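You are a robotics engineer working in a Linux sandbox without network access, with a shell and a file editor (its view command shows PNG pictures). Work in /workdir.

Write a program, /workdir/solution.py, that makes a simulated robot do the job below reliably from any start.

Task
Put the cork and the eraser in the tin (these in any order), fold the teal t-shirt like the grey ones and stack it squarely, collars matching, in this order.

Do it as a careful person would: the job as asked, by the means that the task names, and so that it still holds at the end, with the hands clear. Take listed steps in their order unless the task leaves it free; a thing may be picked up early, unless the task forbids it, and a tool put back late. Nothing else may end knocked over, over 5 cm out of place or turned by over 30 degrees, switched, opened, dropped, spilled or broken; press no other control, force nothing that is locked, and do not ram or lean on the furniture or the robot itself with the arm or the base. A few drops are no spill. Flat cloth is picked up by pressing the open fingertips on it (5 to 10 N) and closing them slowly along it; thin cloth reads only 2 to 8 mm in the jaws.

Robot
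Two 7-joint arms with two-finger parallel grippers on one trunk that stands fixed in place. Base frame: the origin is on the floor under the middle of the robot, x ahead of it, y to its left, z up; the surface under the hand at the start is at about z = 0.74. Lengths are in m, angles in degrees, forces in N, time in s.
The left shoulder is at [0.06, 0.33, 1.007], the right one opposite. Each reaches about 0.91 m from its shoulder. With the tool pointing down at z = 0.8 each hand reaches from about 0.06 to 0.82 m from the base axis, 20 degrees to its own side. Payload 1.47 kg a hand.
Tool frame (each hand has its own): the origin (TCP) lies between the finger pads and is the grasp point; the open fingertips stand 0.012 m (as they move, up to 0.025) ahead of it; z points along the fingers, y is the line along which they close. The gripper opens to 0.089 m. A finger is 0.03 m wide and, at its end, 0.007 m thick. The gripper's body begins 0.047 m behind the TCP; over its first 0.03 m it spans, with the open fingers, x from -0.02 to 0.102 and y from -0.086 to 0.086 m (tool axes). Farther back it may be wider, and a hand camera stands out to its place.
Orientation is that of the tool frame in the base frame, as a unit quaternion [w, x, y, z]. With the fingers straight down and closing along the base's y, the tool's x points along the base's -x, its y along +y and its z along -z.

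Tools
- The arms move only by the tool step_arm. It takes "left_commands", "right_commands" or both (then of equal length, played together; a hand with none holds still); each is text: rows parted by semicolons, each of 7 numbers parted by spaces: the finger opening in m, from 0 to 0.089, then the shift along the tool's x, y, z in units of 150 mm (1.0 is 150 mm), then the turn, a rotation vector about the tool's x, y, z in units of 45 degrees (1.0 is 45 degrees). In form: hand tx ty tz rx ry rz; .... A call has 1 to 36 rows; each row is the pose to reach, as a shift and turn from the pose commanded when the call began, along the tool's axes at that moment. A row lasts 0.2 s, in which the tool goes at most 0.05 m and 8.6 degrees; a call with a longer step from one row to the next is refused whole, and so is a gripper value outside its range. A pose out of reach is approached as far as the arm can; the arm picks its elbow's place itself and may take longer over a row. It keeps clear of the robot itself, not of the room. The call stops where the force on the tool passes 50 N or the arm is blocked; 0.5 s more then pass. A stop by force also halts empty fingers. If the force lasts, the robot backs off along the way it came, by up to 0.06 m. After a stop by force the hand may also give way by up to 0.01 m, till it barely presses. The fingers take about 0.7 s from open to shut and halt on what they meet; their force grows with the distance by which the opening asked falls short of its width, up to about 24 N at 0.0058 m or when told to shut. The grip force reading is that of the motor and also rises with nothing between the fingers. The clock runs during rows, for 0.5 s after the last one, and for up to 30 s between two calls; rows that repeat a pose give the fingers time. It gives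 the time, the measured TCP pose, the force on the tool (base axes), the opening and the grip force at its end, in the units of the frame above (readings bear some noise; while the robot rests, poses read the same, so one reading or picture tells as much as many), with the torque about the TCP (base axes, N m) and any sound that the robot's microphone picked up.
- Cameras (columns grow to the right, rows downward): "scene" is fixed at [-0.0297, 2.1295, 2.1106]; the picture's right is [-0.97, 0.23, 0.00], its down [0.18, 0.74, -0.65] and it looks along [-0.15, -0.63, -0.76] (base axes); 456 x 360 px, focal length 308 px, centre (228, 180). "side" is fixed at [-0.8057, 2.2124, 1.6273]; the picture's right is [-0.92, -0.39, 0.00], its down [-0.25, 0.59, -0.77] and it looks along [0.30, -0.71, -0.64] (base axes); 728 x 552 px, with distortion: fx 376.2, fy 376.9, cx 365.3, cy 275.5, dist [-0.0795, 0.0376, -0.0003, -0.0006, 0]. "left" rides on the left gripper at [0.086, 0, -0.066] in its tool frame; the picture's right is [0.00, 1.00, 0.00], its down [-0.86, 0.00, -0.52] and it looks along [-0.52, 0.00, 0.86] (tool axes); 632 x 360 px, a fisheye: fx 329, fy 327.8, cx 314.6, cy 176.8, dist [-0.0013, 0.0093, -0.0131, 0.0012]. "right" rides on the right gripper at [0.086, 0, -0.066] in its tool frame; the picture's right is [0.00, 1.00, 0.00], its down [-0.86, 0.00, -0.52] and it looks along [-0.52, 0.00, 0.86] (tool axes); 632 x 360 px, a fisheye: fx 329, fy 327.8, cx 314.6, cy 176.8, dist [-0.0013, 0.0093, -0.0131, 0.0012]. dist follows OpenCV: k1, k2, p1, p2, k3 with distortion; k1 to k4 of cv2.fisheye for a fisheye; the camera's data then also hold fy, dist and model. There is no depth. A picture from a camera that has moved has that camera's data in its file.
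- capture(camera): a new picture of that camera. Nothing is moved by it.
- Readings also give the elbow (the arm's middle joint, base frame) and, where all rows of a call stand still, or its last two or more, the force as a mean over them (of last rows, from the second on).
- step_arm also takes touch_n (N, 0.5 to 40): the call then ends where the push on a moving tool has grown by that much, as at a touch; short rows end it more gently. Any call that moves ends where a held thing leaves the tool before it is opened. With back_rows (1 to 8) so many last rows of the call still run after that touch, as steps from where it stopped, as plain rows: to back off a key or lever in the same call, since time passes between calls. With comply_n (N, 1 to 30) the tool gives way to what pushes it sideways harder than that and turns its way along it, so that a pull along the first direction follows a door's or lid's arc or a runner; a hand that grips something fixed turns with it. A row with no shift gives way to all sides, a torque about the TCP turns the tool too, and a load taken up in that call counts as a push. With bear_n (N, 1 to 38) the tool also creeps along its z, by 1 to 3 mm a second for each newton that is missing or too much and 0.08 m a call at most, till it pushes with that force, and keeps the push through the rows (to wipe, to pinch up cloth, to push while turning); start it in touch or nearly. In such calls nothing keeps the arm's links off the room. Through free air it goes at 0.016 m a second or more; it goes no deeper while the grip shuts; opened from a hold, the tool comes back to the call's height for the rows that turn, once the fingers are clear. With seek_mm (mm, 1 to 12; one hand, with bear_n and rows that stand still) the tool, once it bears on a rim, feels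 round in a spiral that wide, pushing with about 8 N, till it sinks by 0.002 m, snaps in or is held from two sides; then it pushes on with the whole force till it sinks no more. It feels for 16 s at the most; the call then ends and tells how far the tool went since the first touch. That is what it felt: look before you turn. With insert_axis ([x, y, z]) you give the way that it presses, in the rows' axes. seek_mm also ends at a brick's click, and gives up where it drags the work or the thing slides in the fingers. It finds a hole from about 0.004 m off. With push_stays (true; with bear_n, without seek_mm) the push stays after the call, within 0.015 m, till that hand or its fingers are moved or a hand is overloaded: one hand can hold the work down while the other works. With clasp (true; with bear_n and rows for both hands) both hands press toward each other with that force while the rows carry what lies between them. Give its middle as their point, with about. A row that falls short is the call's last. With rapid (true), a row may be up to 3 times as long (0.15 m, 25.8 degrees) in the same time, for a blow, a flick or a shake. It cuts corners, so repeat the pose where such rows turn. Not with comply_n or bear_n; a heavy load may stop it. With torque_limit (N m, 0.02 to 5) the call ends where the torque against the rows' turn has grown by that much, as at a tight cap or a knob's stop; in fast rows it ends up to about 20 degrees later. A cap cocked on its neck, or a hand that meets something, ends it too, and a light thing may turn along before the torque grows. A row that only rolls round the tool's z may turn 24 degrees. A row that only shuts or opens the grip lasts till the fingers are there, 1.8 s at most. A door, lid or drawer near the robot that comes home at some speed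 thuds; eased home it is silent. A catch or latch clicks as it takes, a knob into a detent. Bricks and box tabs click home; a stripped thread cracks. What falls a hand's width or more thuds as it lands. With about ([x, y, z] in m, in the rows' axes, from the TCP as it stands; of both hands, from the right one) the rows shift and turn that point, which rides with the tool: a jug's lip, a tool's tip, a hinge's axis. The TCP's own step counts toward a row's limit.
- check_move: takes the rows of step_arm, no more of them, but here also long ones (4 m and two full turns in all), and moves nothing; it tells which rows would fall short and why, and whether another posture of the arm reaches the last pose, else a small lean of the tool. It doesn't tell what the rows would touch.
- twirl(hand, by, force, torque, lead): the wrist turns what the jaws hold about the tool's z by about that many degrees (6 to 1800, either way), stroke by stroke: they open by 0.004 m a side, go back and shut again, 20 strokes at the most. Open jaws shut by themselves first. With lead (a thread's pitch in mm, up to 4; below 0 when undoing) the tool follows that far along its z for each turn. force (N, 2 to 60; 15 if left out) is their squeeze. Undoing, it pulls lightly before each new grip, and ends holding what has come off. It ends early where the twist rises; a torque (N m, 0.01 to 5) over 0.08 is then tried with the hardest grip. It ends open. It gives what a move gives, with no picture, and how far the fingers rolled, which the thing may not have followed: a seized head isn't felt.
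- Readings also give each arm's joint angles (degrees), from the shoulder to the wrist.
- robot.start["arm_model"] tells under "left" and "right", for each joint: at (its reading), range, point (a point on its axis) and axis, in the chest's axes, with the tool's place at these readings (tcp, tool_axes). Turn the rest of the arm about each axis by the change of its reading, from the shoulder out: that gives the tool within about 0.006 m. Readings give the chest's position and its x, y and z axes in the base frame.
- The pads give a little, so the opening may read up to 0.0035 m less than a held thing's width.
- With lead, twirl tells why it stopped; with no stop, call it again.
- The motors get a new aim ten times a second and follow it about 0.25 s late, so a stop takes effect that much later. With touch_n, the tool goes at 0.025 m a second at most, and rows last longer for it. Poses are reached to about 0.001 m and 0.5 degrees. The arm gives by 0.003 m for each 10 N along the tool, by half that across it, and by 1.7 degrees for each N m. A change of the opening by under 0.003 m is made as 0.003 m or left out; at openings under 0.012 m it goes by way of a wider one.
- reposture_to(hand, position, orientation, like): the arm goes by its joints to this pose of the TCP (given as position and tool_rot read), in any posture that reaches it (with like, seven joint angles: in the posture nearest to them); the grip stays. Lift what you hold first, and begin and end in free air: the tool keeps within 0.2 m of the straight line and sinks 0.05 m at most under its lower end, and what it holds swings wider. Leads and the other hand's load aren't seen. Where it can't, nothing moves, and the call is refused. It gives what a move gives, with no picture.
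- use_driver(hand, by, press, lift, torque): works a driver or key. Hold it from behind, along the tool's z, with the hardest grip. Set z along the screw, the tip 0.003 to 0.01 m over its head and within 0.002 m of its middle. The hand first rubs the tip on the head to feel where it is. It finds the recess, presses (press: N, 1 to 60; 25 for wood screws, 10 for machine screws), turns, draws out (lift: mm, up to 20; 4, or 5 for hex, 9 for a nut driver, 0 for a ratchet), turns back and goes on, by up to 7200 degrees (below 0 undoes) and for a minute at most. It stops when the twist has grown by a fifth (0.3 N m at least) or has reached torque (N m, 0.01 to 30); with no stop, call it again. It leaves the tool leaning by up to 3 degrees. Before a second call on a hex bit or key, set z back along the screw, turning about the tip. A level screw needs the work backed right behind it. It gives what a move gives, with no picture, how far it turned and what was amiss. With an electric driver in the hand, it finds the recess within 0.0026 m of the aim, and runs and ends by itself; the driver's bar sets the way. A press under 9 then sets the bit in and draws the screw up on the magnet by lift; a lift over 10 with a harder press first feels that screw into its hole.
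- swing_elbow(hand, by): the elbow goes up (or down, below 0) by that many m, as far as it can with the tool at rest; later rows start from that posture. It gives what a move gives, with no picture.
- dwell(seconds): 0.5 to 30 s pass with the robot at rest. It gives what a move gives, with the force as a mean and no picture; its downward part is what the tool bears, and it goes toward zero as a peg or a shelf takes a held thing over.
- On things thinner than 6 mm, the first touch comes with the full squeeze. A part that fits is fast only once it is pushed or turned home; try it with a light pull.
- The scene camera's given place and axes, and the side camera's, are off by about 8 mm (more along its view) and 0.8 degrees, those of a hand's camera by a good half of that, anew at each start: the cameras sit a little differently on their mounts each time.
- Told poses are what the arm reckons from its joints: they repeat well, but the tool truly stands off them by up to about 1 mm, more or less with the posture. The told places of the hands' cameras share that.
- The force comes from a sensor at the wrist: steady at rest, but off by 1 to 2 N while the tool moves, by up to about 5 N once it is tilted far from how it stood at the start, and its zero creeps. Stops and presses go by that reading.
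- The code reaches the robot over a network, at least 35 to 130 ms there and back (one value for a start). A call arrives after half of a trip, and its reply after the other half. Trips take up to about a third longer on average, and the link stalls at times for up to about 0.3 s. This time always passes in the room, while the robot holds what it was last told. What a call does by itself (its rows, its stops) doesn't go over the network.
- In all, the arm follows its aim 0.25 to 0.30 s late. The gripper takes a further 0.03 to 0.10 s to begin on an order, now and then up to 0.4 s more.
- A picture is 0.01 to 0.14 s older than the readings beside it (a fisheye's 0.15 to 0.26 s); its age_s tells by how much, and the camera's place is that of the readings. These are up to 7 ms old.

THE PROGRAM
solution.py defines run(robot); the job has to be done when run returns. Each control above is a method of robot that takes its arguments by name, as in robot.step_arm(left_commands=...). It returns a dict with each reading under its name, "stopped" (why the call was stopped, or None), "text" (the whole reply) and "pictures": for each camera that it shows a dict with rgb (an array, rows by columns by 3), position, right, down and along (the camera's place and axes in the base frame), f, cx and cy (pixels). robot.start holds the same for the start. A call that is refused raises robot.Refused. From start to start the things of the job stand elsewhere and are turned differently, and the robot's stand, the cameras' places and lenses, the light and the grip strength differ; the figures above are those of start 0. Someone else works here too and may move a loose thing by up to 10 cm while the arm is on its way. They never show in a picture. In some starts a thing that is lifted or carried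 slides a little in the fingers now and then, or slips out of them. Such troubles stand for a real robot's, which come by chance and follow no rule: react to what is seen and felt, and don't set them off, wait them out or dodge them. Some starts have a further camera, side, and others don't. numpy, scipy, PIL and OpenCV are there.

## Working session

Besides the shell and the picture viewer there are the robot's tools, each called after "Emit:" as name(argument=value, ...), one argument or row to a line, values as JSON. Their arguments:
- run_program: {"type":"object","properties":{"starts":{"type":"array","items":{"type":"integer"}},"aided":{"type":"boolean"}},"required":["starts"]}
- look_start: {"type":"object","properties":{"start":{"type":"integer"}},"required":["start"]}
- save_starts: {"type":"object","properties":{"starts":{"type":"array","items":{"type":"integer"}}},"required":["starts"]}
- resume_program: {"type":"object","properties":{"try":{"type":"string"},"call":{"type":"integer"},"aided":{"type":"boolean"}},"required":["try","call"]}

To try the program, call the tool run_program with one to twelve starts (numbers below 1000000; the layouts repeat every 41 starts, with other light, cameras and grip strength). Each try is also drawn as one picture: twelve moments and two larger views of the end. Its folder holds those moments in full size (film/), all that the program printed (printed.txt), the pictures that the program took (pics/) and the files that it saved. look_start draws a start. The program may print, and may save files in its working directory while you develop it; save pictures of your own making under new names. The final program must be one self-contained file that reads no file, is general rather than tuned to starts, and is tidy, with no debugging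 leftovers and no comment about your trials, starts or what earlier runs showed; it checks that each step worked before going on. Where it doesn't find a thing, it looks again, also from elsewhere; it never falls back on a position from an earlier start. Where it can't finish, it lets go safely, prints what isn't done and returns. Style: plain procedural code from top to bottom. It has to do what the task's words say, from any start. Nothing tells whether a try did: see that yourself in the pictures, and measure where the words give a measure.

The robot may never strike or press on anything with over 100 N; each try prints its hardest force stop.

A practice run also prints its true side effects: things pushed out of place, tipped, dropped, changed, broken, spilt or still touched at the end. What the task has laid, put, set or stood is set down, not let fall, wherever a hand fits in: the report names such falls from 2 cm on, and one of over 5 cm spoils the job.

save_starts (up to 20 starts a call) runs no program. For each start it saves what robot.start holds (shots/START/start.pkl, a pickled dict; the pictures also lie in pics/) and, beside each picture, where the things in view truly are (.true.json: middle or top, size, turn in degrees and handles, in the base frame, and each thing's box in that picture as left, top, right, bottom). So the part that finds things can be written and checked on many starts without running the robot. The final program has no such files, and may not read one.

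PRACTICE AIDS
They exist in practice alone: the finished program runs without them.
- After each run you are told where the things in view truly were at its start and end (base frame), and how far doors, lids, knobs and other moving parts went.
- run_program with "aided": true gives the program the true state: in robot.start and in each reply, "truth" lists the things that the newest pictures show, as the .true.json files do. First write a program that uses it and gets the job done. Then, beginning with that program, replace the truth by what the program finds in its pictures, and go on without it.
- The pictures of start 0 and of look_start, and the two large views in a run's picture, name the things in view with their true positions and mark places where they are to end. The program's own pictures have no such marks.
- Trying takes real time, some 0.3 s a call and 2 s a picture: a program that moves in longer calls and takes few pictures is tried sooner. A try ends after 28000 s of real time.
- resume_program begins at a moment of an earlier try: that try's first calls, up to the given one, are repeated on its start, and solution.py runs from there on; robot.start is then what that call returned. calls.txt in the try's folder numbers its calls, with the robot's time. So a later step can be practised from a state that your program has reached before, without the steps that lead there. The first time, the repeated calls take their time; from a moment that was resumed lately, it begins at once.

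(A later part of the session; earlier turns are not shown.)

View /workdir/dev/m_a.png

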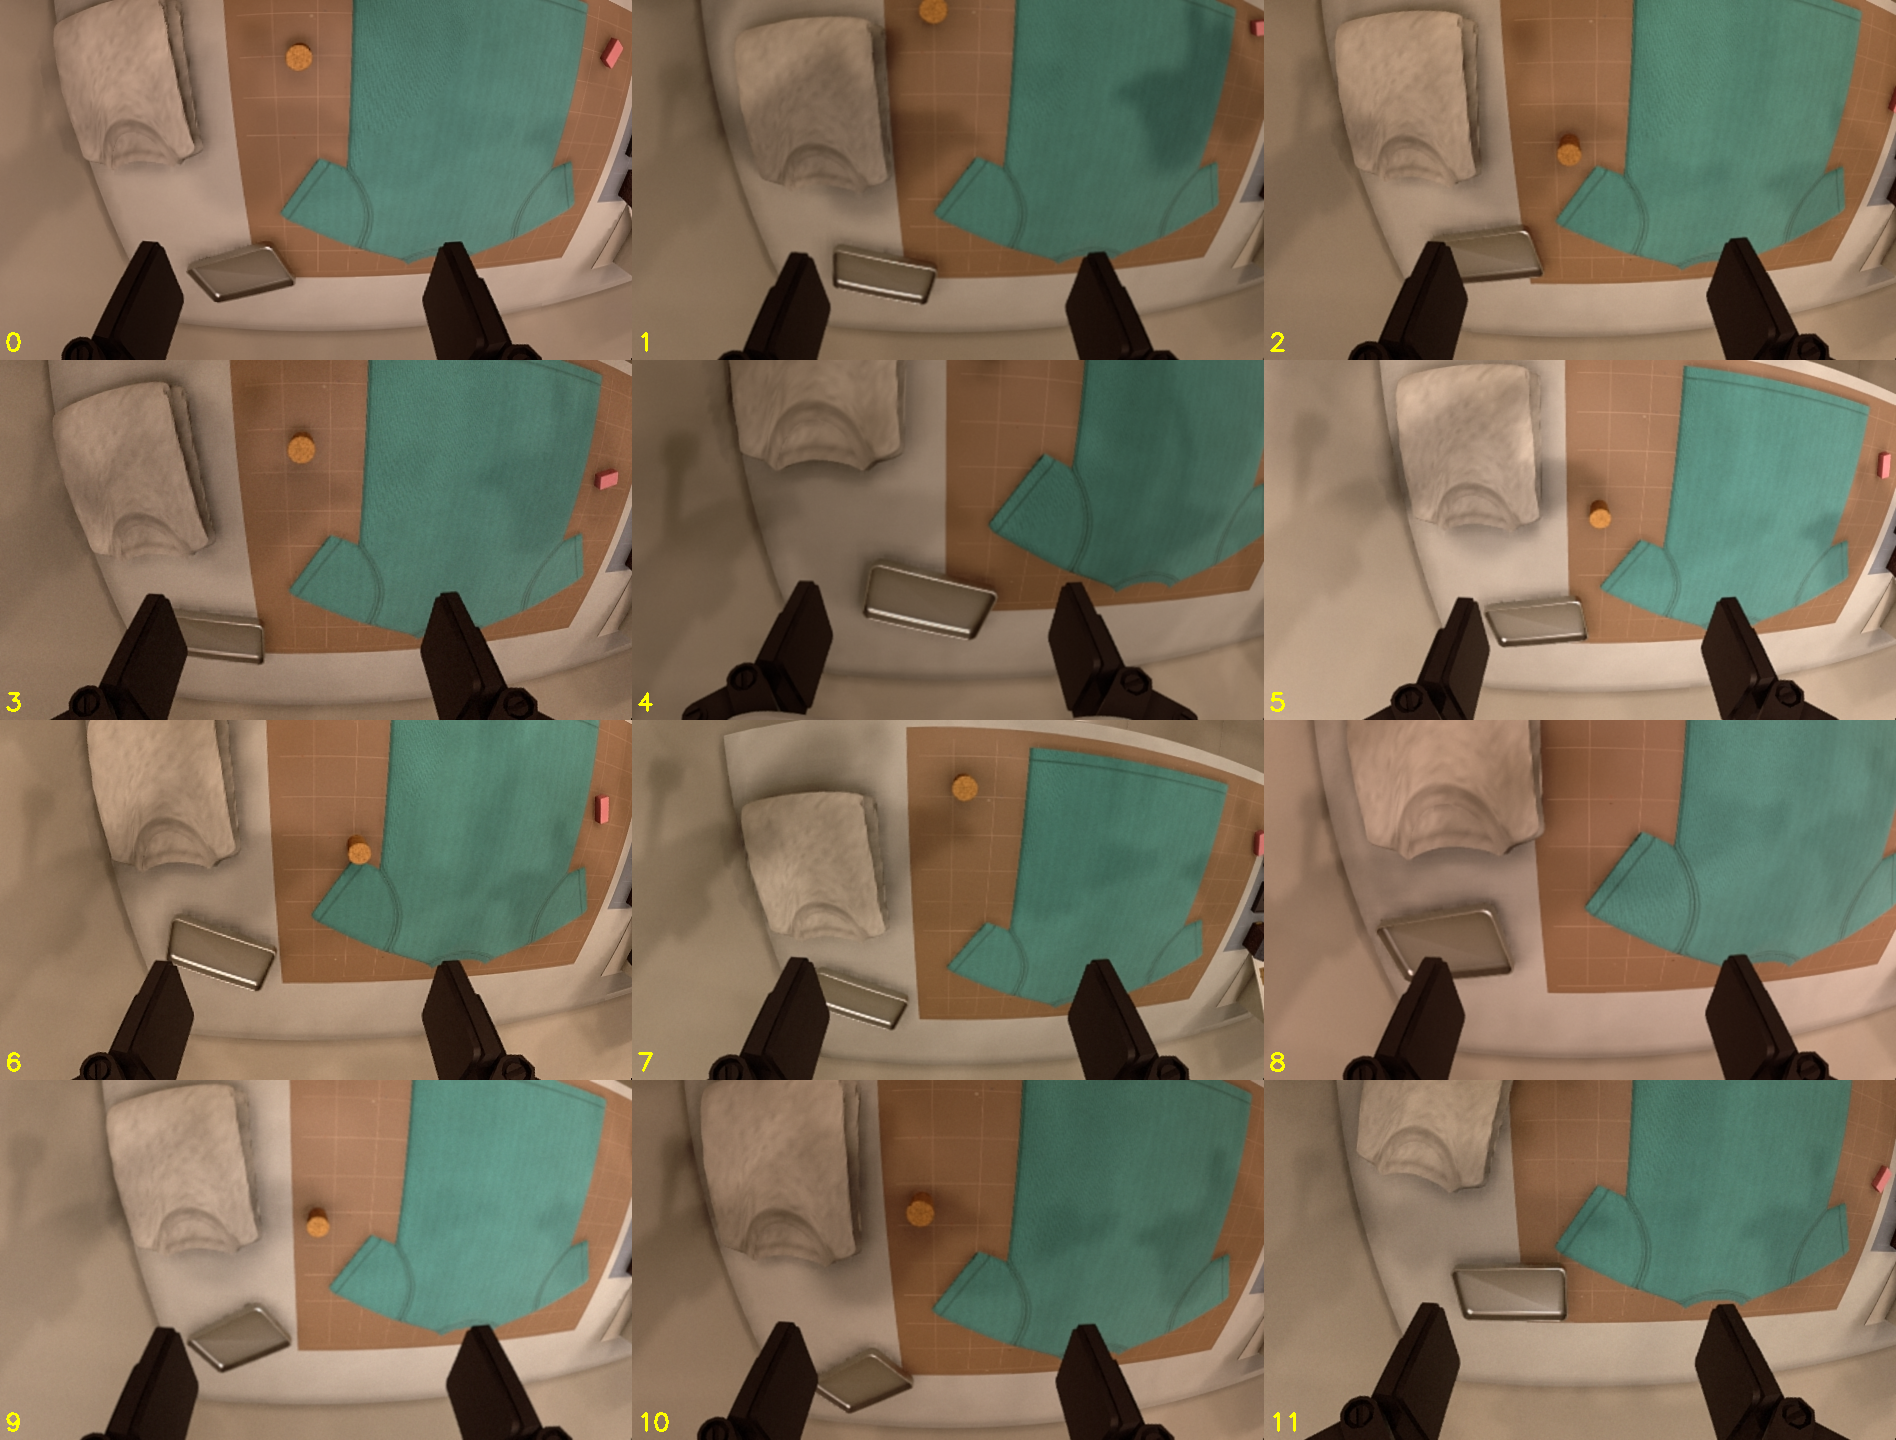

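```bash
cd /workdir; cat > dev/lib.py <<'E'
import numpy as np
import cv2
from scipy.spatial.transform import Rotation, Slerp

HANDS = ("left", "right")
OPEN = 0.089
S = {}

def note(reply):
    S["last"] = reply
    for h in HANDS:
        if h + "_position" in reply:
            w, x, y, z = reply[h + "_tool_rot"]
            S[h] = dict(S.get(h, {}), p=np.array(reply[h + "_position"], float), R=Rotation.from_quat([x, y, z, w]).as_matrix(),
                    width=reply[h + "_gripper_width"], force=np.array(reply[h + "_force"], float))
    return reply

def begin(robot):
    note(robot.start)
    for h in HANDS:
        S[h]["grip"] = OPEN if S[h]["width"] > 0.085 else (0.0 if robot.start[h+"_grasp_force"] > 8 else S[h]["width"])

def down(yaw=0.0, pitch=0.0, roll=0.0):
    """yaw about base z; pitch about tool y; roll about tool x"""
    return (Rotation.from_euler("z", yaw, degrees=True) * Rotation.from_quat([0, 1, 0, 0]) *
            Rotation.from_euler("y", pitch, degrees=True) * Rotation.from_euler("x", roll, degrees=True)).as_matrix()

def rowtext(h, poses):
    p0, R0 = S[h]["p"], S[h]["R"]
    out = []
    for p, R, g in poses:
        t = R0.T @ (p - p0) / 0.15
        r = Rotation.from_matrix(R0.T @ R).as_rotvec(degrees=True) / 45
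        out.append(" ".join("%.5f" % v for v in (g, *t, *r)))
    return "; ".join(out)

def play(robot, rows, **kw):
    n = len(next(iter(rows.values())))
    chunks = int(np.ceil(n / 36))
    size = int(np.ceil(n / chunks))
    for i in range(0, n, size):
        args = {h + "_commands": rowtext(h, r[i:i + size]) for h, r in rows.items()}
        reply = note(robot.step_arm(**args, **kw))
        for h, r in rows.items():
            S[h]["grip"] = r[i:i + size][-1][2]
        if reply["stopped"]:
            print("stopped:", reply["stopped"])
            break
    return reply

def path(ways, step=0.04, turn=7.0, hold=0):
    """ways: hand -> list of (p, R, grip); None keeps"""
    n = len(next(iter(ways.values())))
    cur = {h: (S[h]["p"], S[h]["R"], S[h]["grip"]) for h in ways}
    rows = {h: [] for h in ways}
    for i in range(n):
        nxt = {}
        k = 1
        for h in ways:
            w = tuple(ways[h][i]) + (None,) * (3 - len(ways[h][i]))
            p, R, g = (c if v is None else v for v, c in zip(w, cur[h]))
            p = np.array(p, float)
            nxt[h] = (p, R, g)
            ang = np.degrees(Rotation.from_matrix(cur[h][1].T @ R).magnitude())
            k = max(k, int(np.ceil(np.linalg.norm(p - cur[h][0]) / step)), int(np.ceil(ang / turn)))
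        for h in ways:
            (p0, R0, g0), (p1, R1, g1) = cur[h], nxt[h]
            rv = Rotation.from_matrix(R0.T @ R1).as_rotvec()
            for j in range(1, k + 1):
                f = j / k
                rows[h].append((p0 + f * (p1 - p0), R0 @ Rotation.from_rotvec(f * rv).as_matrix(), g0 + f * (g1 - g0)))
        cur = nxt
    for h in ways:
        rows[h] += [rows[h][-1]] * hold
    return rows

def move(robot, ways, step=0.04, turn=7.0, hold=0, **kw):
    return play(robot, path(ways, step, turn, hold), **kw)

def status(tag):
    r = S["last"]
    print(tag, "t=%.1f" % r["time_s"], *["| %s p=%s F=%s w=%.4f g=%.1f" % (h[0], np.round(S[h]["p"], 4), np.round(S[h]["force"], 1), S[h]["width"], r[h + "_grasp_force"]) for h in HANDS], r["stopped"] or "")

def snap(robot, cam, name=None):
    r = robot.capture(camera=cam)
    pic = r["pictures"][cam]
    if name:
        import pickle
        pickle.dump(dict(pic=pic, p=S.get(cam, {}).get("p"), R=S.get(cam, {}).get("R"), truth=r.get("truth")), open(name + ".pkl", "wb"))
    return pic

def shirt_truth(reply):
    t = reply.get("truth")
    if t:
        for th in (t["things"] if isinstance(t, dict) else t):
            if th["name"].startswith("teal"):
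                print({k: v for k, v in th.items() if k != "box"})
E
cat > dev/e1.py <<'E'
def run(robot):
    import time
    begin(robot)
    print(robot.start.keys())
    t=time.time()
    r = move(robot, {"left": [([0.45, 0.10, 1.10], down(0, 31))], "right": [([0.40, -0.38, 1.08], down(0, 31))]})
    print(r.keys(), r["text"], list(r["pictures"]), time.time()-t)
    snap(robot, "left", "a"); snap(robot, "right", "b")
    r = move(robot, {"left": [([0.62, 0.02, 0.88], down(0, 20))], "right": [([0.45, -0.42, 0.90], down(0, 20))]})
    snap(robot, "left", "c"); snap(robot, "right", "d")
    print(time.time()-t)
    r = move(robot, {"left": [([0.40, 0.10, 0.88], down(0, 0))], "right": [([0.40, -0.26, 0.82], down(-90, -20))]})
    snap(robot, "left", "e"); snap(robot, "right", "f")
    print(S["last"]["text"])
E
cat > dev/mk.sh <<'E'
#!/bin/bash
cd /workdir; cat dev/lib.py "$@" > solution.py; python3 -m py_compile solution.py
E
chmod +x dev/mk.sh; dev/mk.sh dev/e1.py
```

```text
(no output)
```

Emit:
run_program(
  starts=[0],
  aided=true,
)

```text
start 0: the program ran to its end; ended at 8 s after 9 calls; force stops 0; side effects: none; picture: runs/005_start0/film.png
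truly, at the start (base frame, m): cork middle [0.401, -0.205, 0.757], turned -32.0 degrees; tin top [0.754, -0.316, 0.744], turned -68.0 degrees; eraser middle [0.349, 0.251, 0.748], turned 150.0 degrees; teal t-shirt middle [0.521, 0.02, 0.742], its own corners (two of the hem, then the upper outer ends) [[0.29, -0.146, 0.742], [0.289, 0.187, 0.742], [0.636, 0.273, 0.743], [0.636, -0.232, 0.743]], the middle of its top edge [0.724, 0.02, 0.742], 100% lying open; palette middle [0.393, 0.383, 0.749], turned -90.0 degrees; thimble cup middle [0.32, 0.381, 0.753], turned -90.0 degrees; model cradle middle [0.486, 0.41, 0.747], turned -90.0 degrees; folded grey t-shirt middle [0.426, -0.428, 0.771], turned -88.0 degrees; wooden painting handle middle [0.398, 0.453, 0.768], turned -90.0 degrees; folded grey t-shirt middle [0.436, -0.424, 0.75], turned -91.0 degrees; coal store middle [0.582, 0.44, 0.774], turned -90.0 degrees; thimble cup middle [0.32, 0.443, 0.753], turned -90.0 degrees
truly, at the end (base frame, m): cork middle [0.401, -0.205, 0.757], turned -32.0 degrees; tin top [0.754, -0.316, 0.744], turned -68.0 degrees; eraser middle [0.349, 0.251, 0.748], turned 150.0 degrees; teal t-shirt middle [0.521, 0.02, 0.742], its own corners (two of the hem, then the upper outer ends) [[0.29, -0.146, 0.742], [0.289, 0.187, 0.742], [0.636, 0.273, 0.743], [0.636, -0.232, 0.743]], the middle of its top edge [0.724, 0.02, 0.742], 100% lying open; folded grey t-shirt middle [0.426, -0.428, 0.771], turned -88.0 degrees; folded grey t-shirt middle [0.436, -0.424, 0.75], turned -91.0 degrees; palette middle [0.393, 0.383, 0.749], turned -90.0 degrees; thimble cup middle [0.32, 0.381, 0.753], turned -90.0 degrees; model cradle middle [0.486, 0.41, 0.747], turned -90.0 degrees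; tin middle [0.754, -0.316, 0.75], turned -68.0 degrees; wooden painting handle middle [0.398, 0.453, 0.768], turned -90.0 degrees; thimble cup middle [0.32, 0.443, 0.753], turned -90.0 degrees; coal store middle [0.582, 0.44, 0.774], turned -90.0 degrees
el'])
dict_keys(['stopped', 'text', 'time_s', 'left_position', 'left_tool_rot', 'left_force', 'left_wrist_torque', 'left_gripper_width', 'left_grasp_force', 'left_joint angles', 'left_elbow', 'right_position', 'right_tool_rot', 'right_force', 'right_wrist_torque', 'right_gripper_width', 'right_grasp_force', 'right_joint angles', 'right_elbow', "left joints allow a turn about the tool's z of", "right joints allow a turn about the tool's z of", 'chest position', 'chest axes', 'truth', 'pictures']) time_s: 1.9
left_position: [0.45, 0.0993, 1.0999]
left_tool_rot: [-0.266, 0.0, 0.964, 0.0]
left_force: [-0.9, -2.2, -1.3]
left_wrist_torque: [0.29, -0.02, -0.14]
left_gripper_width: 0.0889
left_grasp_force: 0.1
left_joint angles: [34.4, 22.7, -16.1, 66.0, 17.8, 121.0, -156.8]
left_elbow: [0.1998, 0.2519, 1.258]
right_position: [0.3995, -0.3801, 1.0799]
right_tool_rot: [-0.268, 0.001, 0.963, 0.001]
right_force: [0.1, -0.4, -0.6]
right_wrist_torque: [0.05, 0.06, -0.02]
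right_gripper_width: 0.0889
right_grasp_force: 0.0
right_joint angles: [90.7, -13.1, -88.1, 96.9, -10.7, 114.7, -175.3]
right_elbow: [0.1129, -0.3939, 1.2929]
left joints allow a turn about the tool's z of: [20.0, -360.0]
right joints allow a turn about the tool's z of: [360.0, -70.0]
chest position: [0.0003, -0.0, 1.0069]
chest axes: [[1.0, 0.0, 0.0], [0.0, 1.0, 0.0001], [0.0, -0.0001, 1.0]] [] 2.171227216720581
stopped: stopped in row 3 (right hand): the arm was blocked; the commanded pose is now the measured one
9.978094339370728
time_s: 8.1
left_position: [0.3994, 0.0994, 0.8804]
left_tool_rot: [-0.003, -0.001, 1.0, 0.001]
left_force: [0.3, -0.4, 0.0]
left_wrist_torque: [0.08, 0.03, 0.0]
left_gripper_width: 0.0889
left_grasp_force: 0.1
left_joint angles: [44.6, -4.2, -10.3, 136.8, -1.0, 47.6, -145.0]
left_elbow: [0.0882, 0.315, 1.3029]
right_position: [0.3996, -0.2595, 0.8191]
right_tool_rot: [0.122, 0.696, 0.697, -0.121]
right_force: [0.2, 0.0, -0.2]
right_wrist_torque: [0.01, 0.02, -0.01]
right_gripper_width: 0.0889
right_grasp_force: 0.0
right_joint angles: [57.1, -3.1, -36.3, 146.8, -28.5, 46.6, -47.4]
right_elbow: [0.1011, -0.3251, 1.302]
left joints allow a turn about the tool's z of: [30.0, -320.0]
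right joints allow a turn about the tool's z of: [220.0, -130.0]
the right forearm leant on something, up to 23 N
chest position: [0.0003, 0.0001, 1.0069]
chest axes: [[1.0, 0.0001, -0.0001], [-0.0001, 1.0, 0.0], [0.0001, 0.0, 1.0]]
hardest press of base, trunk or arm so far: 44 N
stops so far: 1
```

```bash
cd /workdir; ls -R runs/005_start0; cat runs/005_start0/calls.txt | cut -c1-300; cat runs/005_start0/printed.txt | head -5
```

```text
runs/005_start0:
a.pkl
b.pkl
c.pkl
calls.txt
d.pkl
e.pkl
f.pkl
film
film.png
pics
printed.txt
solution.py

runs/005_start0/film:
00_0s.png
01_0s.png
02_0s.png
03_8s.png
04_8s.png
05_8s.png
06_8s.png
07_8s.png
08_8s.png
09_8s.png
10_8s.png
11_8s.png

runs/005_start0/pics:
000_left.json
000_left.png
000_right.json
000_right.png
000_scene.json
000_scene.png
000_side.json
000_side.png
002_left.json
002_left.png
003_right.json
003_right.png
005_left.json
005_left.png
006_right.json
006_right.png
009_left.json
009_left.png
010_right.json
010_right.png
1 1.9 s step_arm
2 2.0 s capture
3 2.1 s capture
4 4.1 s step_arm
5 4.3 s capture
6 4.4 s capture
7 8.1 s step_arm
8 8.2 s capture
9 8.2 s capture
dict_keys(['stopped', 'text', 'time_s', 'left_position', 'left_tool_rot', 'left_force', 'left_wrist_torque', 'left_gripper_width', 'left_grasp_force', 'left_joint angles', 'left_elbow', 'right_position', 'right_tool_rot', 'right_force', 'right_wrist_torque', 'right_gripper_width', 'right_grasp_force', 'right_joint angles', 'right_elbow', 'chest position', 'chest axes', 'truth', 'pictures', 'arm_model'])
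dict_keys(['stopped', 'text', 'time_s', 'left_position', 'left_tool_rot', 'left_force', 'left_wrist_torque', 'left_gripper_width', 'left_grasp_force', 'left_joint angles', 'left_elbow', 'right_position', 'right_tool_rot', 'right_force', 'right_wrist_torque', 'right_gripper_width', 'right_grasp_force', 'right_joint angles', 'right_elbow', "left joints allow a turn about the tool's z of", "right joints allow a turn about the tool's z of", 'chest position', 'chest axes', 'truth', 'pictures']) time_s: 1.9
left_position: [0.45, 0.0993, 1.0999]
left_tool_rot: [-0.266, 0.0, 0.964, 0.0]
left_force: [-0.9, -2.2, -1.3]
```

View /workdir/runs/005_start0/film.png

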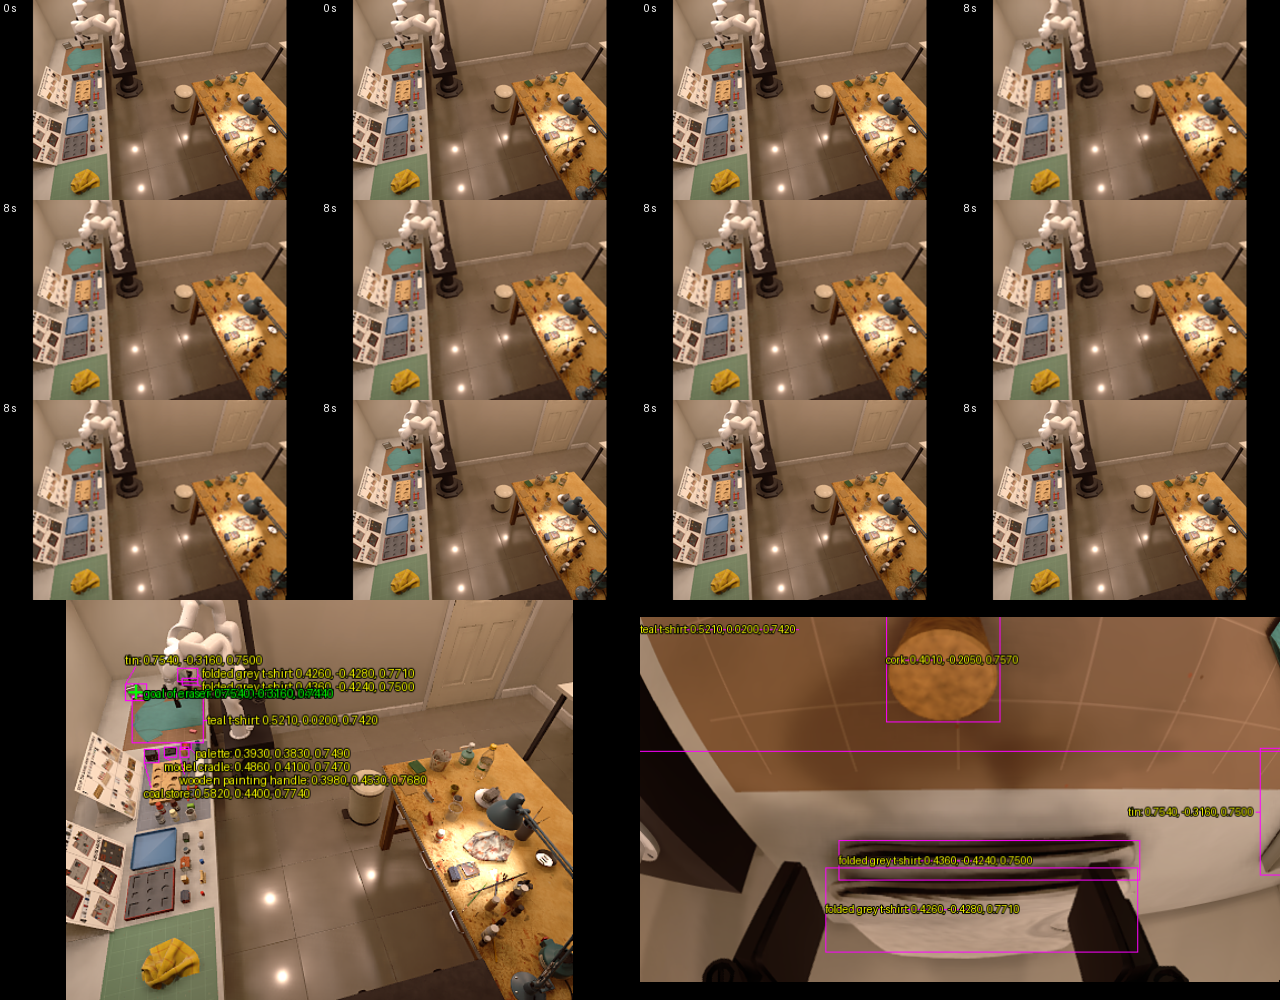

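```bash
cd /workdir; cat > dev/mont.py <<'E'
import sys,glob,cv2,numpy as np,os
def mont(files,out,cols=3,scale=1.0):
    ims=[]
    for f in files:
        im=cv2.imread(f)
        im=cv2.resize(im,(int(632*scale),int(360*scale)),interpolation=cv2.INTER_AREA if scale<1 else cv2.INTER_CUBIC)
        cv2.putText(im,os.path.basename(f)[:-4],(3,14),0,0.5,(0,255,255),1)
        ims.append(im)
    while len(ims)%cols: ims.append(np.zeros_like(ims[0]))
    cv2.imwrite(out,np.vstack([np.hstack(ims[i:i+cols]) for i in range(0,len(ims),cols)]))
if __name__=='__main__':
    d=sys.argv[1]
    fs=[f for f in sorted(glob.glob(d+'/pics/*.png')) if not os.path.basename(f).startswith('000')]
    cols=int(sys.argv[2]) if len(sys.argv)>2 else 3
    sc=float(sys.argv[3]) if len(sys.argv)>3 else 1
    a=int(sys.argv[4]) if len(sys.argv)>4 else 0
    b=int(sys.argv[5]) if len(sys.argv)>5 else None
    print(len(fs))
    mont(fs[a:b],'/workdir/dev/m.jpg',cols,sc)
E
python3 dev/mont.py runs/005_start0 2
```

```text
6
```

View /workdir/dev/m.jpg

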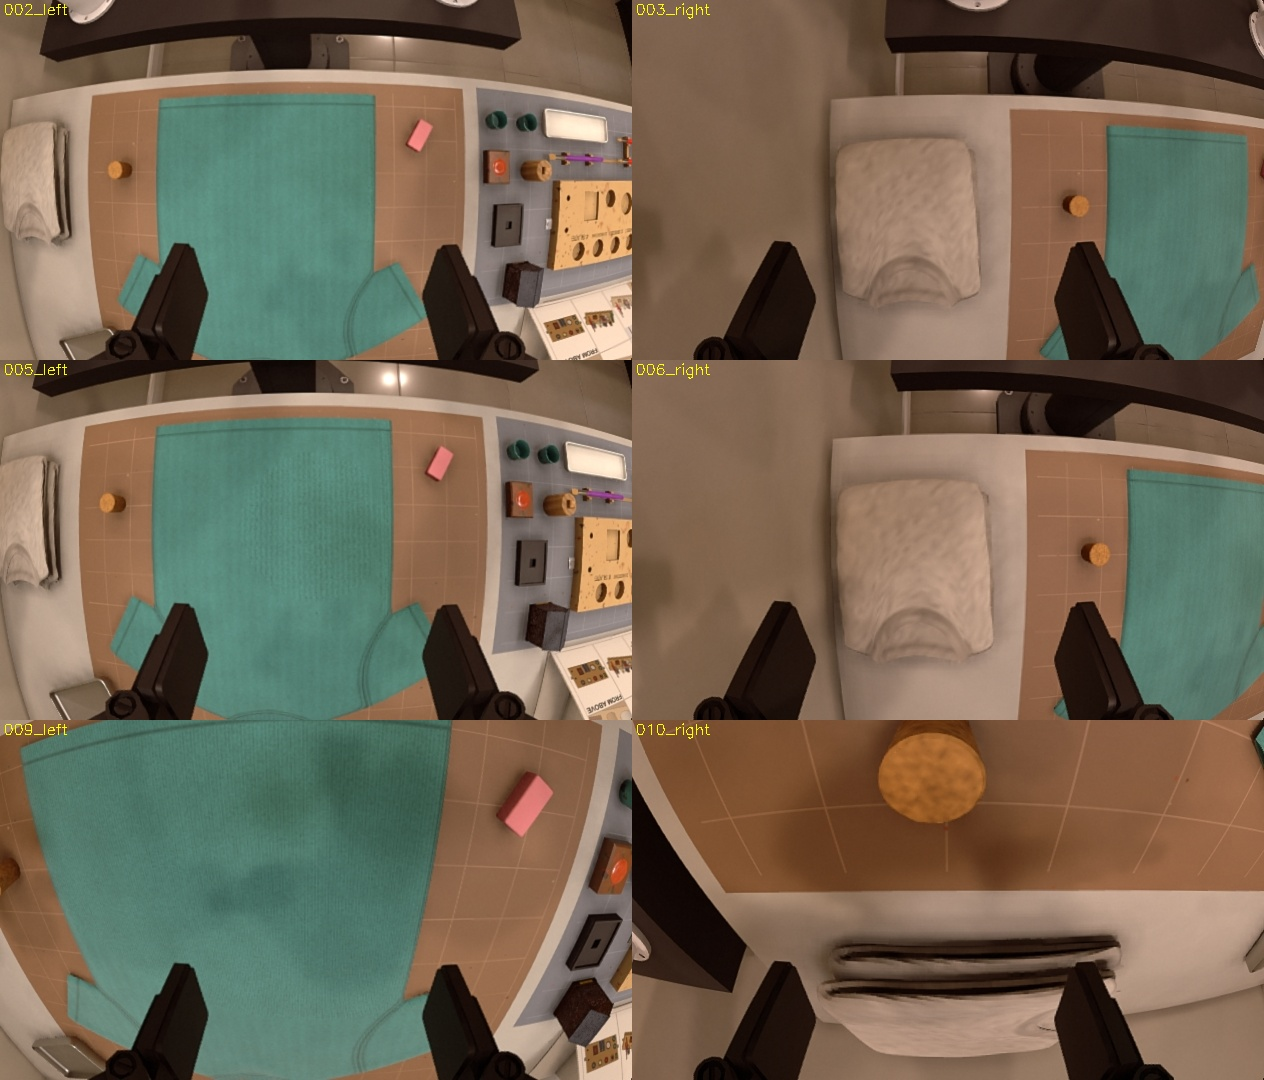

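```bash
cd /workdir; cat > dev/e2.py <<'E'
def run(robot):
    begin(robot)
    print(robot.start["text"])
    snap(robot, "side"); snap(robot, "scene")
    # look at the right arm with the left camera
    r = move(robot, {"left": [([0.55, 0.05, 1.15], down(0, 0)), ([0.55, 0.05, 1.2], down(0, 0, 0))]})
    r = move(robot, {"left": [([0.62, 0.05, 1.2], down(120, 0, 0)),([0.62, 0.05, 1.2], down(230, 0, 0)), ([0.62, 0.0, 1.2], down(230, -55, 0))]})
    print(r["text"])
    snap(robot, "left", "a")
E
dev/mk.sh dev/e2.py
python3 - <<'E'
import cv2
im=cv2.imread('/workdir/shots/0/pics/000_side.png')[0:260,220:480]
im2=cv2.imread('/workdir/shots/0/pics/000_scene.png')[0:173,20:193]
cv2.imwrite('/workdir/dev/z.jpg',cv2.hconcat([cv2.resize(im,(780,780),interpolation=cv2.INTER_CUBIC),cv2.resize(im2,(780,780),interpolation=cv2.INTER_CUBIC)]))
E
```

```text
(no output)
```

Emit:
resume_program(
  try="runs/005_start0",
  call=4,
)

```text
start 0: the program crashed; ended at 7 s after 5 calls; force stops 0; side effects: none; picture: runs/006_start0/film.png
truly, at the start (base frame, m): cork middle [0.401, -0.205, 0.757], turned -32.0 degrees; tin top [0.754, -0.316, 0.744], turned -68.0 degrees; eraser middle [0.349, 0.251, 0.748], turned 150.0 degrees; teal t-shirt middle [0.521, 0.02, 0.742], its own corners (two of the hem, then the upper outer ends) [[0.29, -0.146, 0.742], [0.289, 0.187, 0.742], [0.636, 0.273, 0.743], [0.636, -0.232, 0.743]], the middle of its top edge [0.724, 0.02, 0.742], 100% lying open; palette middle [0.393, 0.383, 0.749], turned -90.0 degrees; thimble cup middle [0.32, 0.381, 0.753], turned -90.0 degrees; model cradle middle [0.486, 0.41, 0.747], turned -90.0 degrees; folded grey t-shirt middle [0.426, -0.428, 0.771], turned -88.0 degrees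; wooden painting handle middle [0.398, 0.453, 0.768], turned -90.0 degrees; folded grey t-shirt middle [0.436, -0.424, 0.75], turned -91.0 degrees; coal store middle [0.582, 0.44, 0.774], turned -90.0 degrees; thimble cup middle [0.32, 0.443, 0.753], turned -90.0 degrees
truly, at the end (base frame, m): cork middle [0.401, -0.205, 0.757], turned -32.0 degrees; tin top [0.754, -0.316, 0.744], turned -68.0 degrees; eraser middle [0.349, 0.251, 0.748], turned 150.0 degrees; teal t-shirt middle [0.521, 0.02, 0.742], its own corners (two of the hem, then the upper outer ends) [[0.29, -0.146, 0.742], [0.289, 0.187, 0.742], [0.636, 0.273, 0.743], [0.636, -0.232, 0.743]], the middle of its top edge [0.724, 0.02, 0.742], 100% lying open; folded grey t-shirt middle [0.426, -0.428, 0.771], turned -88.0 degrees; folded grey t-shirt middle [0.436, -0.424, 0.75], turned -91.0 degrees
time_s: 4.1
left_position: [0.481, 0.0841, 1.0582]
left_tool_rot: [-0.253, 0.001, 0.968, 0.0]
left_force: [-0.9, -2.1, -1.0]
left_wrist_torque: [0.29, -0.04, -0.14]
left_gripper_width: 0.0889
left_grasp_force: 0.1
left_joint angles: [33.9, 28.2, -15.4, 64.4, 17.9, 115.7, -157.8]
left_elbow: [0.2198, 0.2399, 1.241]
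right_position: [0.4087, -0.3875, 1.048]
right_tool_rot: [-0.254, 0.002, 0.967, -0.009]
right_force: [-0.1, -0.3, -0.5]
right_wrist_torque: [0.05, 0.02, -0.02]
right_gripper_width: 0.0889
right_grasp_force: 0.0
right_joint angles: [90.8, -15.7, -87.9, 101.6, -13.8, 108.8, -173.7]
right_elbow: [0.1139, -0.4069, 1.2899]
left joints allow a turn about the tool's z of: [20.0, -360.0]
right joints allow a turn about the tool's z of: [360.0, -60.0]
the right forearm leant on something, up to 51 N
chest position: [0.0002, 0.0001, 1.0069]
chest axes: [[1.0, 0.0, 0.0], [0.0, 1.0, 0.0], [0.0, 0.0, 1.0]]
hardest press of base, trunk or arm so far: 44 N
stops so far: 1
stopped in row 3 (right hand): the arm was blocked; the commanded pose is now the measured one
Traceback (most recent call last):
  File "solution.py", line 104, in run
    r = move(robot, {"left": [([0.62, 0.05, 1.2], down(120, 0, 0)),([0.62, 0.05, 1.2], down(230, 0, 0)), ([0.62, 0.0, 1.2], down(230, -55, 0))]})
  File "solution.py", line 78, in move
    return play(robot, path(ways, step, turn, hold), **kw)
  File "solution.py", line 43, in play
    reply = note(robot.step_arm(**args, **kw))
                 ~~~~~~~~~~~~~~^^^^^^^^^^^^^^
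Refused: row 1 steps farther than a row can; nothing moved
```

View /workdir/dev/z.jpg

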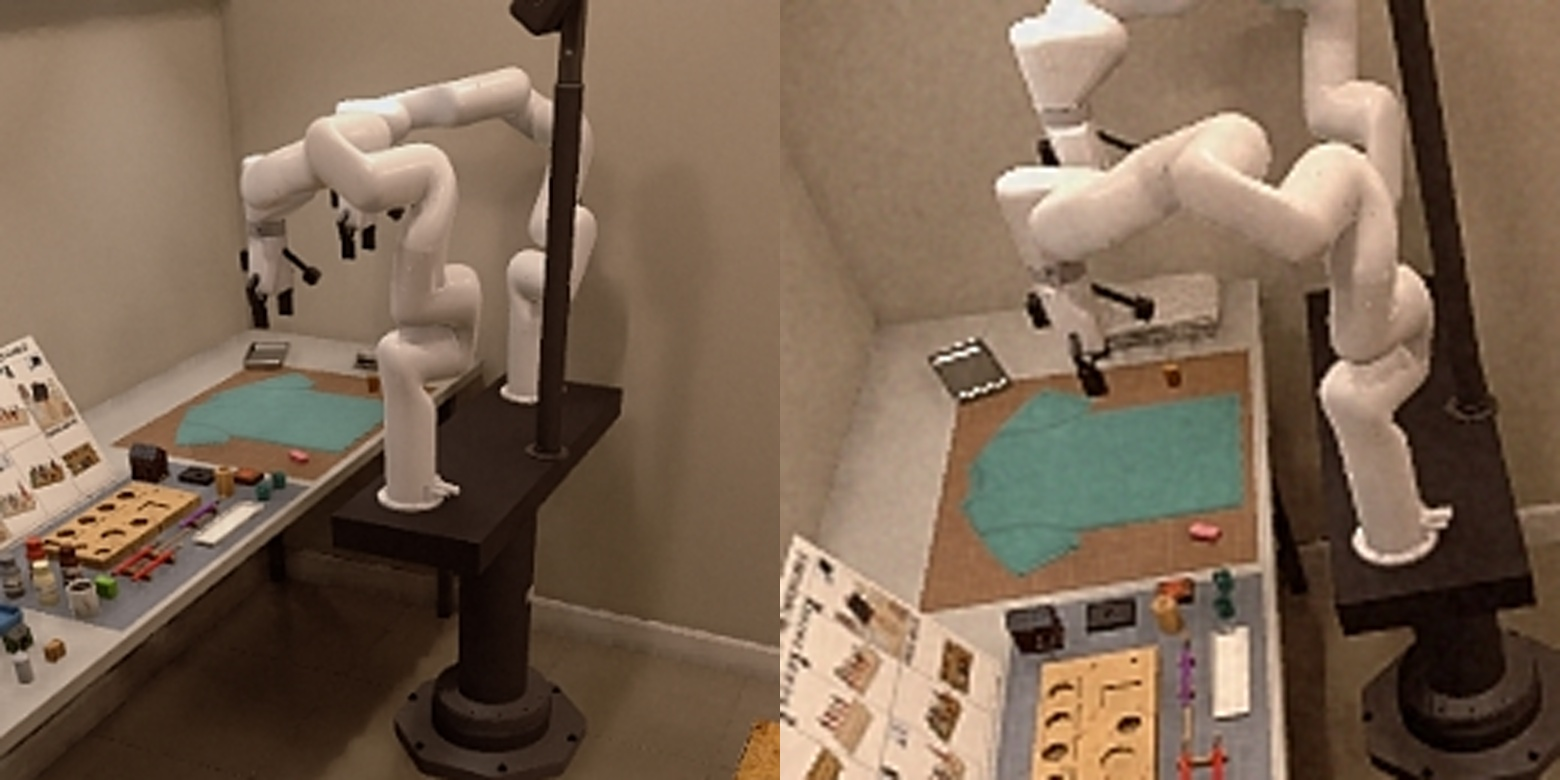

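```bash
cd /workdir; cat runs/006_start0/calls.txt; cat > dev/cam.py <<'E'
import numpy as np, cv2, pickle
def project(pic, P):
    d = np.asarray(P, float) - pic["position"]
    x, y, z = d @ pic["right"], d @ pic["down"], d @ pic["along"]
    r = np.hypot(x, y) + 1e-12
    if pic.get("model") == "fisheye":
        th = np.arctan2(r, z); k = pic["dist"]; t2 = th * th
        s = th * (1 + t2 * (k[0] + t2 * (k[1] + t2 * (k[2] + t2 * k[3])))) / r
        s = np.where(th < 1.3, s, 1e3)
        return np.stack([pic["cx"] + pic["f"] * s * x, pic["cy"] + pic["fy"] * s * y], -1)
    a, b = x / z, y / z
    if "dist" in pic:
        k = pic["dist"]; r2 = a * a + b * b; s = 1 + k[0] * r2 + k[1] * r2 * r2
        a, b = a * s, b * s
    return np.stack([pic["cx"] + pic["f"] * a, pic["cy"] + pic.get("fy", pic["f"]) * b], -1)
def rays(pic, uv):
    uv = np.asarray(uv, float)
    a, b = (uv[..., 0] - pic["cx"]) / pic["f"], (uv[..., 1] - pic["cy"]) / pic["fy"]
    rd = np.hypot(a, b) + 1e-12; th = rd.copy(); k = pic["dist"]
    for _ in range(6):
        t2 = th * th
        th = rd / (1 + t2 * (k[0] + t2 * (k[1] + t2 * (k[2] + t2 * k[3]))))
    s = np.sin(th) / rd
    return (a * s)[..., None] * pic["right"] + (b * s)[..., None] * pic["down"] + np.cos(th)[..., None] * pic["along"]
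def onplane(pic, uv, z):
    d = rays(pic, uv)
    return pic["position"] + d * ((z - pic["position"][2]) / d[..., 2])[..., None]
def top(pic, z=0.742, x=(0.15, 0.9), y=(-0.65, 0.5), res=0.001):
    xs = np.arange(x[1], x[0], -res); ys = np.arange(y[1], y[0], -res)
    X, Y = np.meshgrid(xs, ys, indexing="ij")
    uv = project(pic, np.stack([X, Y, np.full_like(X, z)], -1)).astype(np.float32)
    return cv2.remap(pic["rgb"], uv[..., 0], uv[..., 1], cv2.INTER_LINEAR)
def grid(im, x, y, res, step=0.05):
    im = im.copy()
    for v in np.arange(np.ceil(x[0] / step) * step, x[1], step):
        r = int(round((x[1] - v) / res)); im[r:r+1, ::6] = (255, 255, 0); cv2.putText(im, "%.2f" % v, (0, r), 0, 0.35, (255, 255, 0))
    for v in np.arange(np.ceil(y[0] / step) * step, y[1], step):
        c = int(round((y[1] - v) / res)); im[::6, c:c+1] = (255, 255, 0); cv2.putText(im, "%.2f" % v, (c, 10), 0, 0.35, (255, 255, 0))
    return im
def load(f): return pickle.load(open(f, "rb"))["pic"]
E
cd dev; python3 - <<'E'
from cam import *
a=load('../runs/005_start0/a.pkl'); b=load('../runs/005_start0/b.pkl')
st=pickle.load(open('../shots/0/start.pkl','rb'))
X=(0.15,0.95);Y=(-0.65,0.5)
t1=top(a,x=X,y=Y); t2=top(st['pictures']['right'],x=X,y=Y); t3=top(b,x=X,y=Y)
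t=np.where((t1.sum(2)>0)[...,None],t1,t2); 
t[:,760:]=np.where((t3.sum(2)>0)[...,None],t3,t2)[:,760:]
t[:330]=t2[:330]
cv2.imwrite('z.jpg',grid(t,X,Y,0.001)[:,:,::-1])
for uv in [(272,60),(272,90),(262,70)]: print(onplane(b,uv,0.0),onplane(b,uv,0.08))
print(onplane(b,(200,100),0.74))
E
```

```text
1 1.9 s step_arm
2 2.0 s capture
3 2.1 s capture
4 4.1 s step_arm
5 4.3 s capture
6 4.5 s capture
7 6.5 s step_arm
8 7.3 s step_arm
[-0.08163924 -0.53929561  0.        ] [-0.05175161 -0.52850429  0.08      ]
[ 0.03851806 -0.53648873  0.        ] [ 0.06027597 -0.52588732  0.08      ]
[-0.0421499  -0.57632728  0.        ] [-0.01493408 -0.56303044  0.08      ]
[ 0.24992376 -0.54326618  0.74      ]
```

View /workdir/dev/z.jpg

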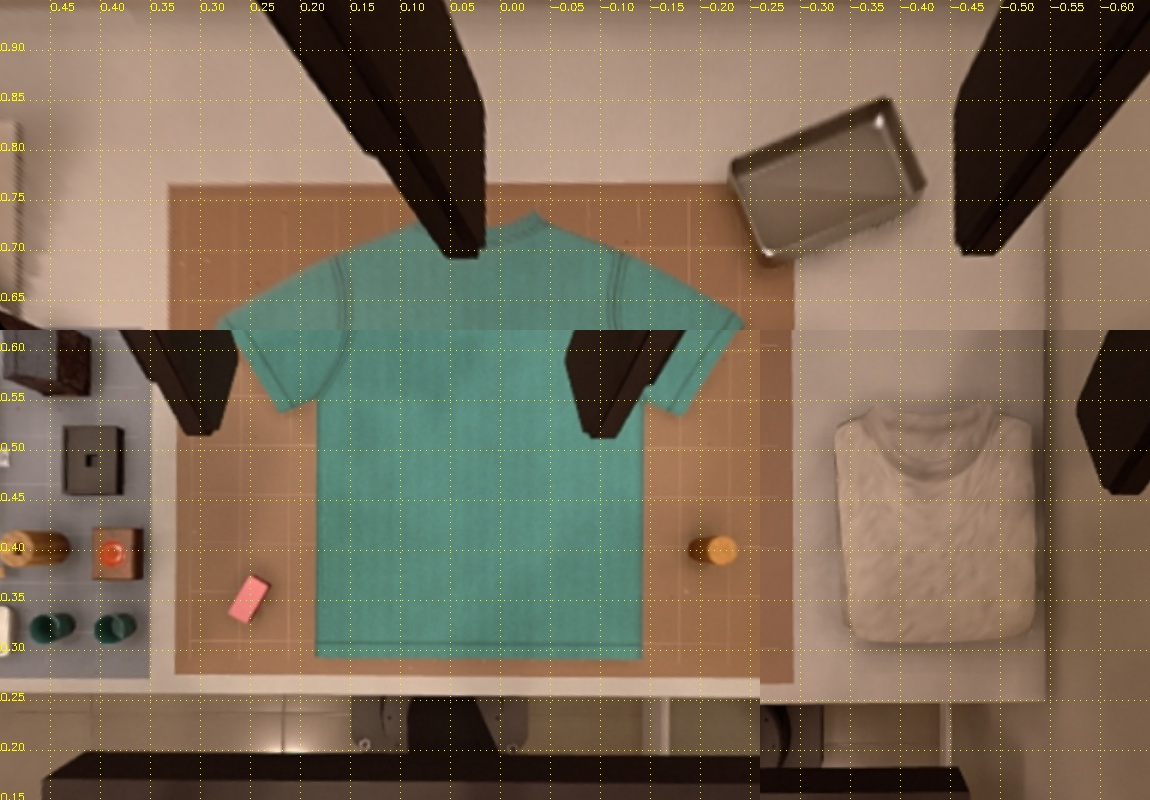

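```bash
cd /workdir; python3 - <<'E'
s=open('dev/lib.py').read()
s=s.replace('''            print("stopped:", reply["stopped"])
            break
''','''            print("stopped:", reply["stopped"])
            break
        miss = max(np.linalg.norm(S[h]["p"] - r[i:i + size][-1][0]) for h, r in rows.items())
        if miss > 0.009 and not kw:
            print("fell short by", miss, reply["text"])
            break
    for line in reply["text"].split("\\n"):
        if "leant" in line or "sound" in line or "heard" in line or "left the" in line: print("!!", line)
''')
open('dev/lib.py','w').write(s)
E
cat > dev/e3.py <<'E'
def still(h, grips):
    return [(S[h]["p"], S[h]["R"], g) for g in grips]

def run(robot):
    begin(robot)
    move(robot, {"left": [([0.45, 0.28, 0.85], down(90, 0))], "right": [([0.50, -0.10, 1.0], down(-90, 0))]})
    status("a")
    for g in (0.089, 0.06, 0.04, 0.02, 0.0):
        move(robot, {"left": [([0.45, 0.28, 0.78], down(90, 0), g)]}, hold=4)
        r = move(robot, {"left": [([0.45, 0.28, 0.74], None)]}, step=0.003, touch_n=3)
        status("touch %.3f" % g)
        r = note(robot.dwell(seconds=0.5)); status("  dwell")
    print(r["text"])
    # observer: from the far side, looking toward the robot
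    move(robot, {"left": [([0.45, 0.28, 0.82], down(90, 0), 0.04), ([0.315, 0.162, 0.80], down(0, 0), 0.04)],
                 "right": [([0.50, -0.10, 1.0], down(-180, 0)), ([0.50, 0.12, 0.80], down(-180, -35))]})
    status("b"); print(S["last"]["text"])
    snap(robot, "right", "r0")
    r = move(robot, {"left": [([0.315, 0.162, 0.77], None)]})
    r = move(robot, {"left": [([0.315, 0.162, 0.745], None)]}, step=0.003, touch_n=3)
    status("touch")
    r = play(robot, {"left": still("left", [0.04] * 4 + list(np.linspace(0.04, 0, 10)) + [0] * 3)}, bear_n=7)
    status("pinch"); print(r["text"])
    snap(robot, "right", "r1"); snap(robot, "left", "l1")
    p = S["left"]["p"]
    move(robot, {"left": [(p + [0, -0.01, 0.04], None)]}, step=0.01); status("lift")
    snap(robot, "right", "r2"); snap(robot, "left", "l2")
    move(robot, {"left": [(p + [0.0, -0.07, 0.07], None)]}, step=0.01); status("lift")
    snap(robot, "right", "r3"); snap(robot, "left", "l3")
    move(robot, {"left": [(p + [0.02, -0.12, 0.02], None)]}, step=0.01); status("over")
    snap(robot, "right", "r4")
    move(robot, {"left": [(None, None, 0.03)]}, hold=3); status("open")
    move(robot, {"left": [(p + [0.02, -0.12, 0.15], None)]}, step=0.02); status("up")
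    snap(robot, "right", "r5"); snap(robot, "left", "l5")
E
dev/mk.sh dev/e3.py
```

```text
(no output)
```

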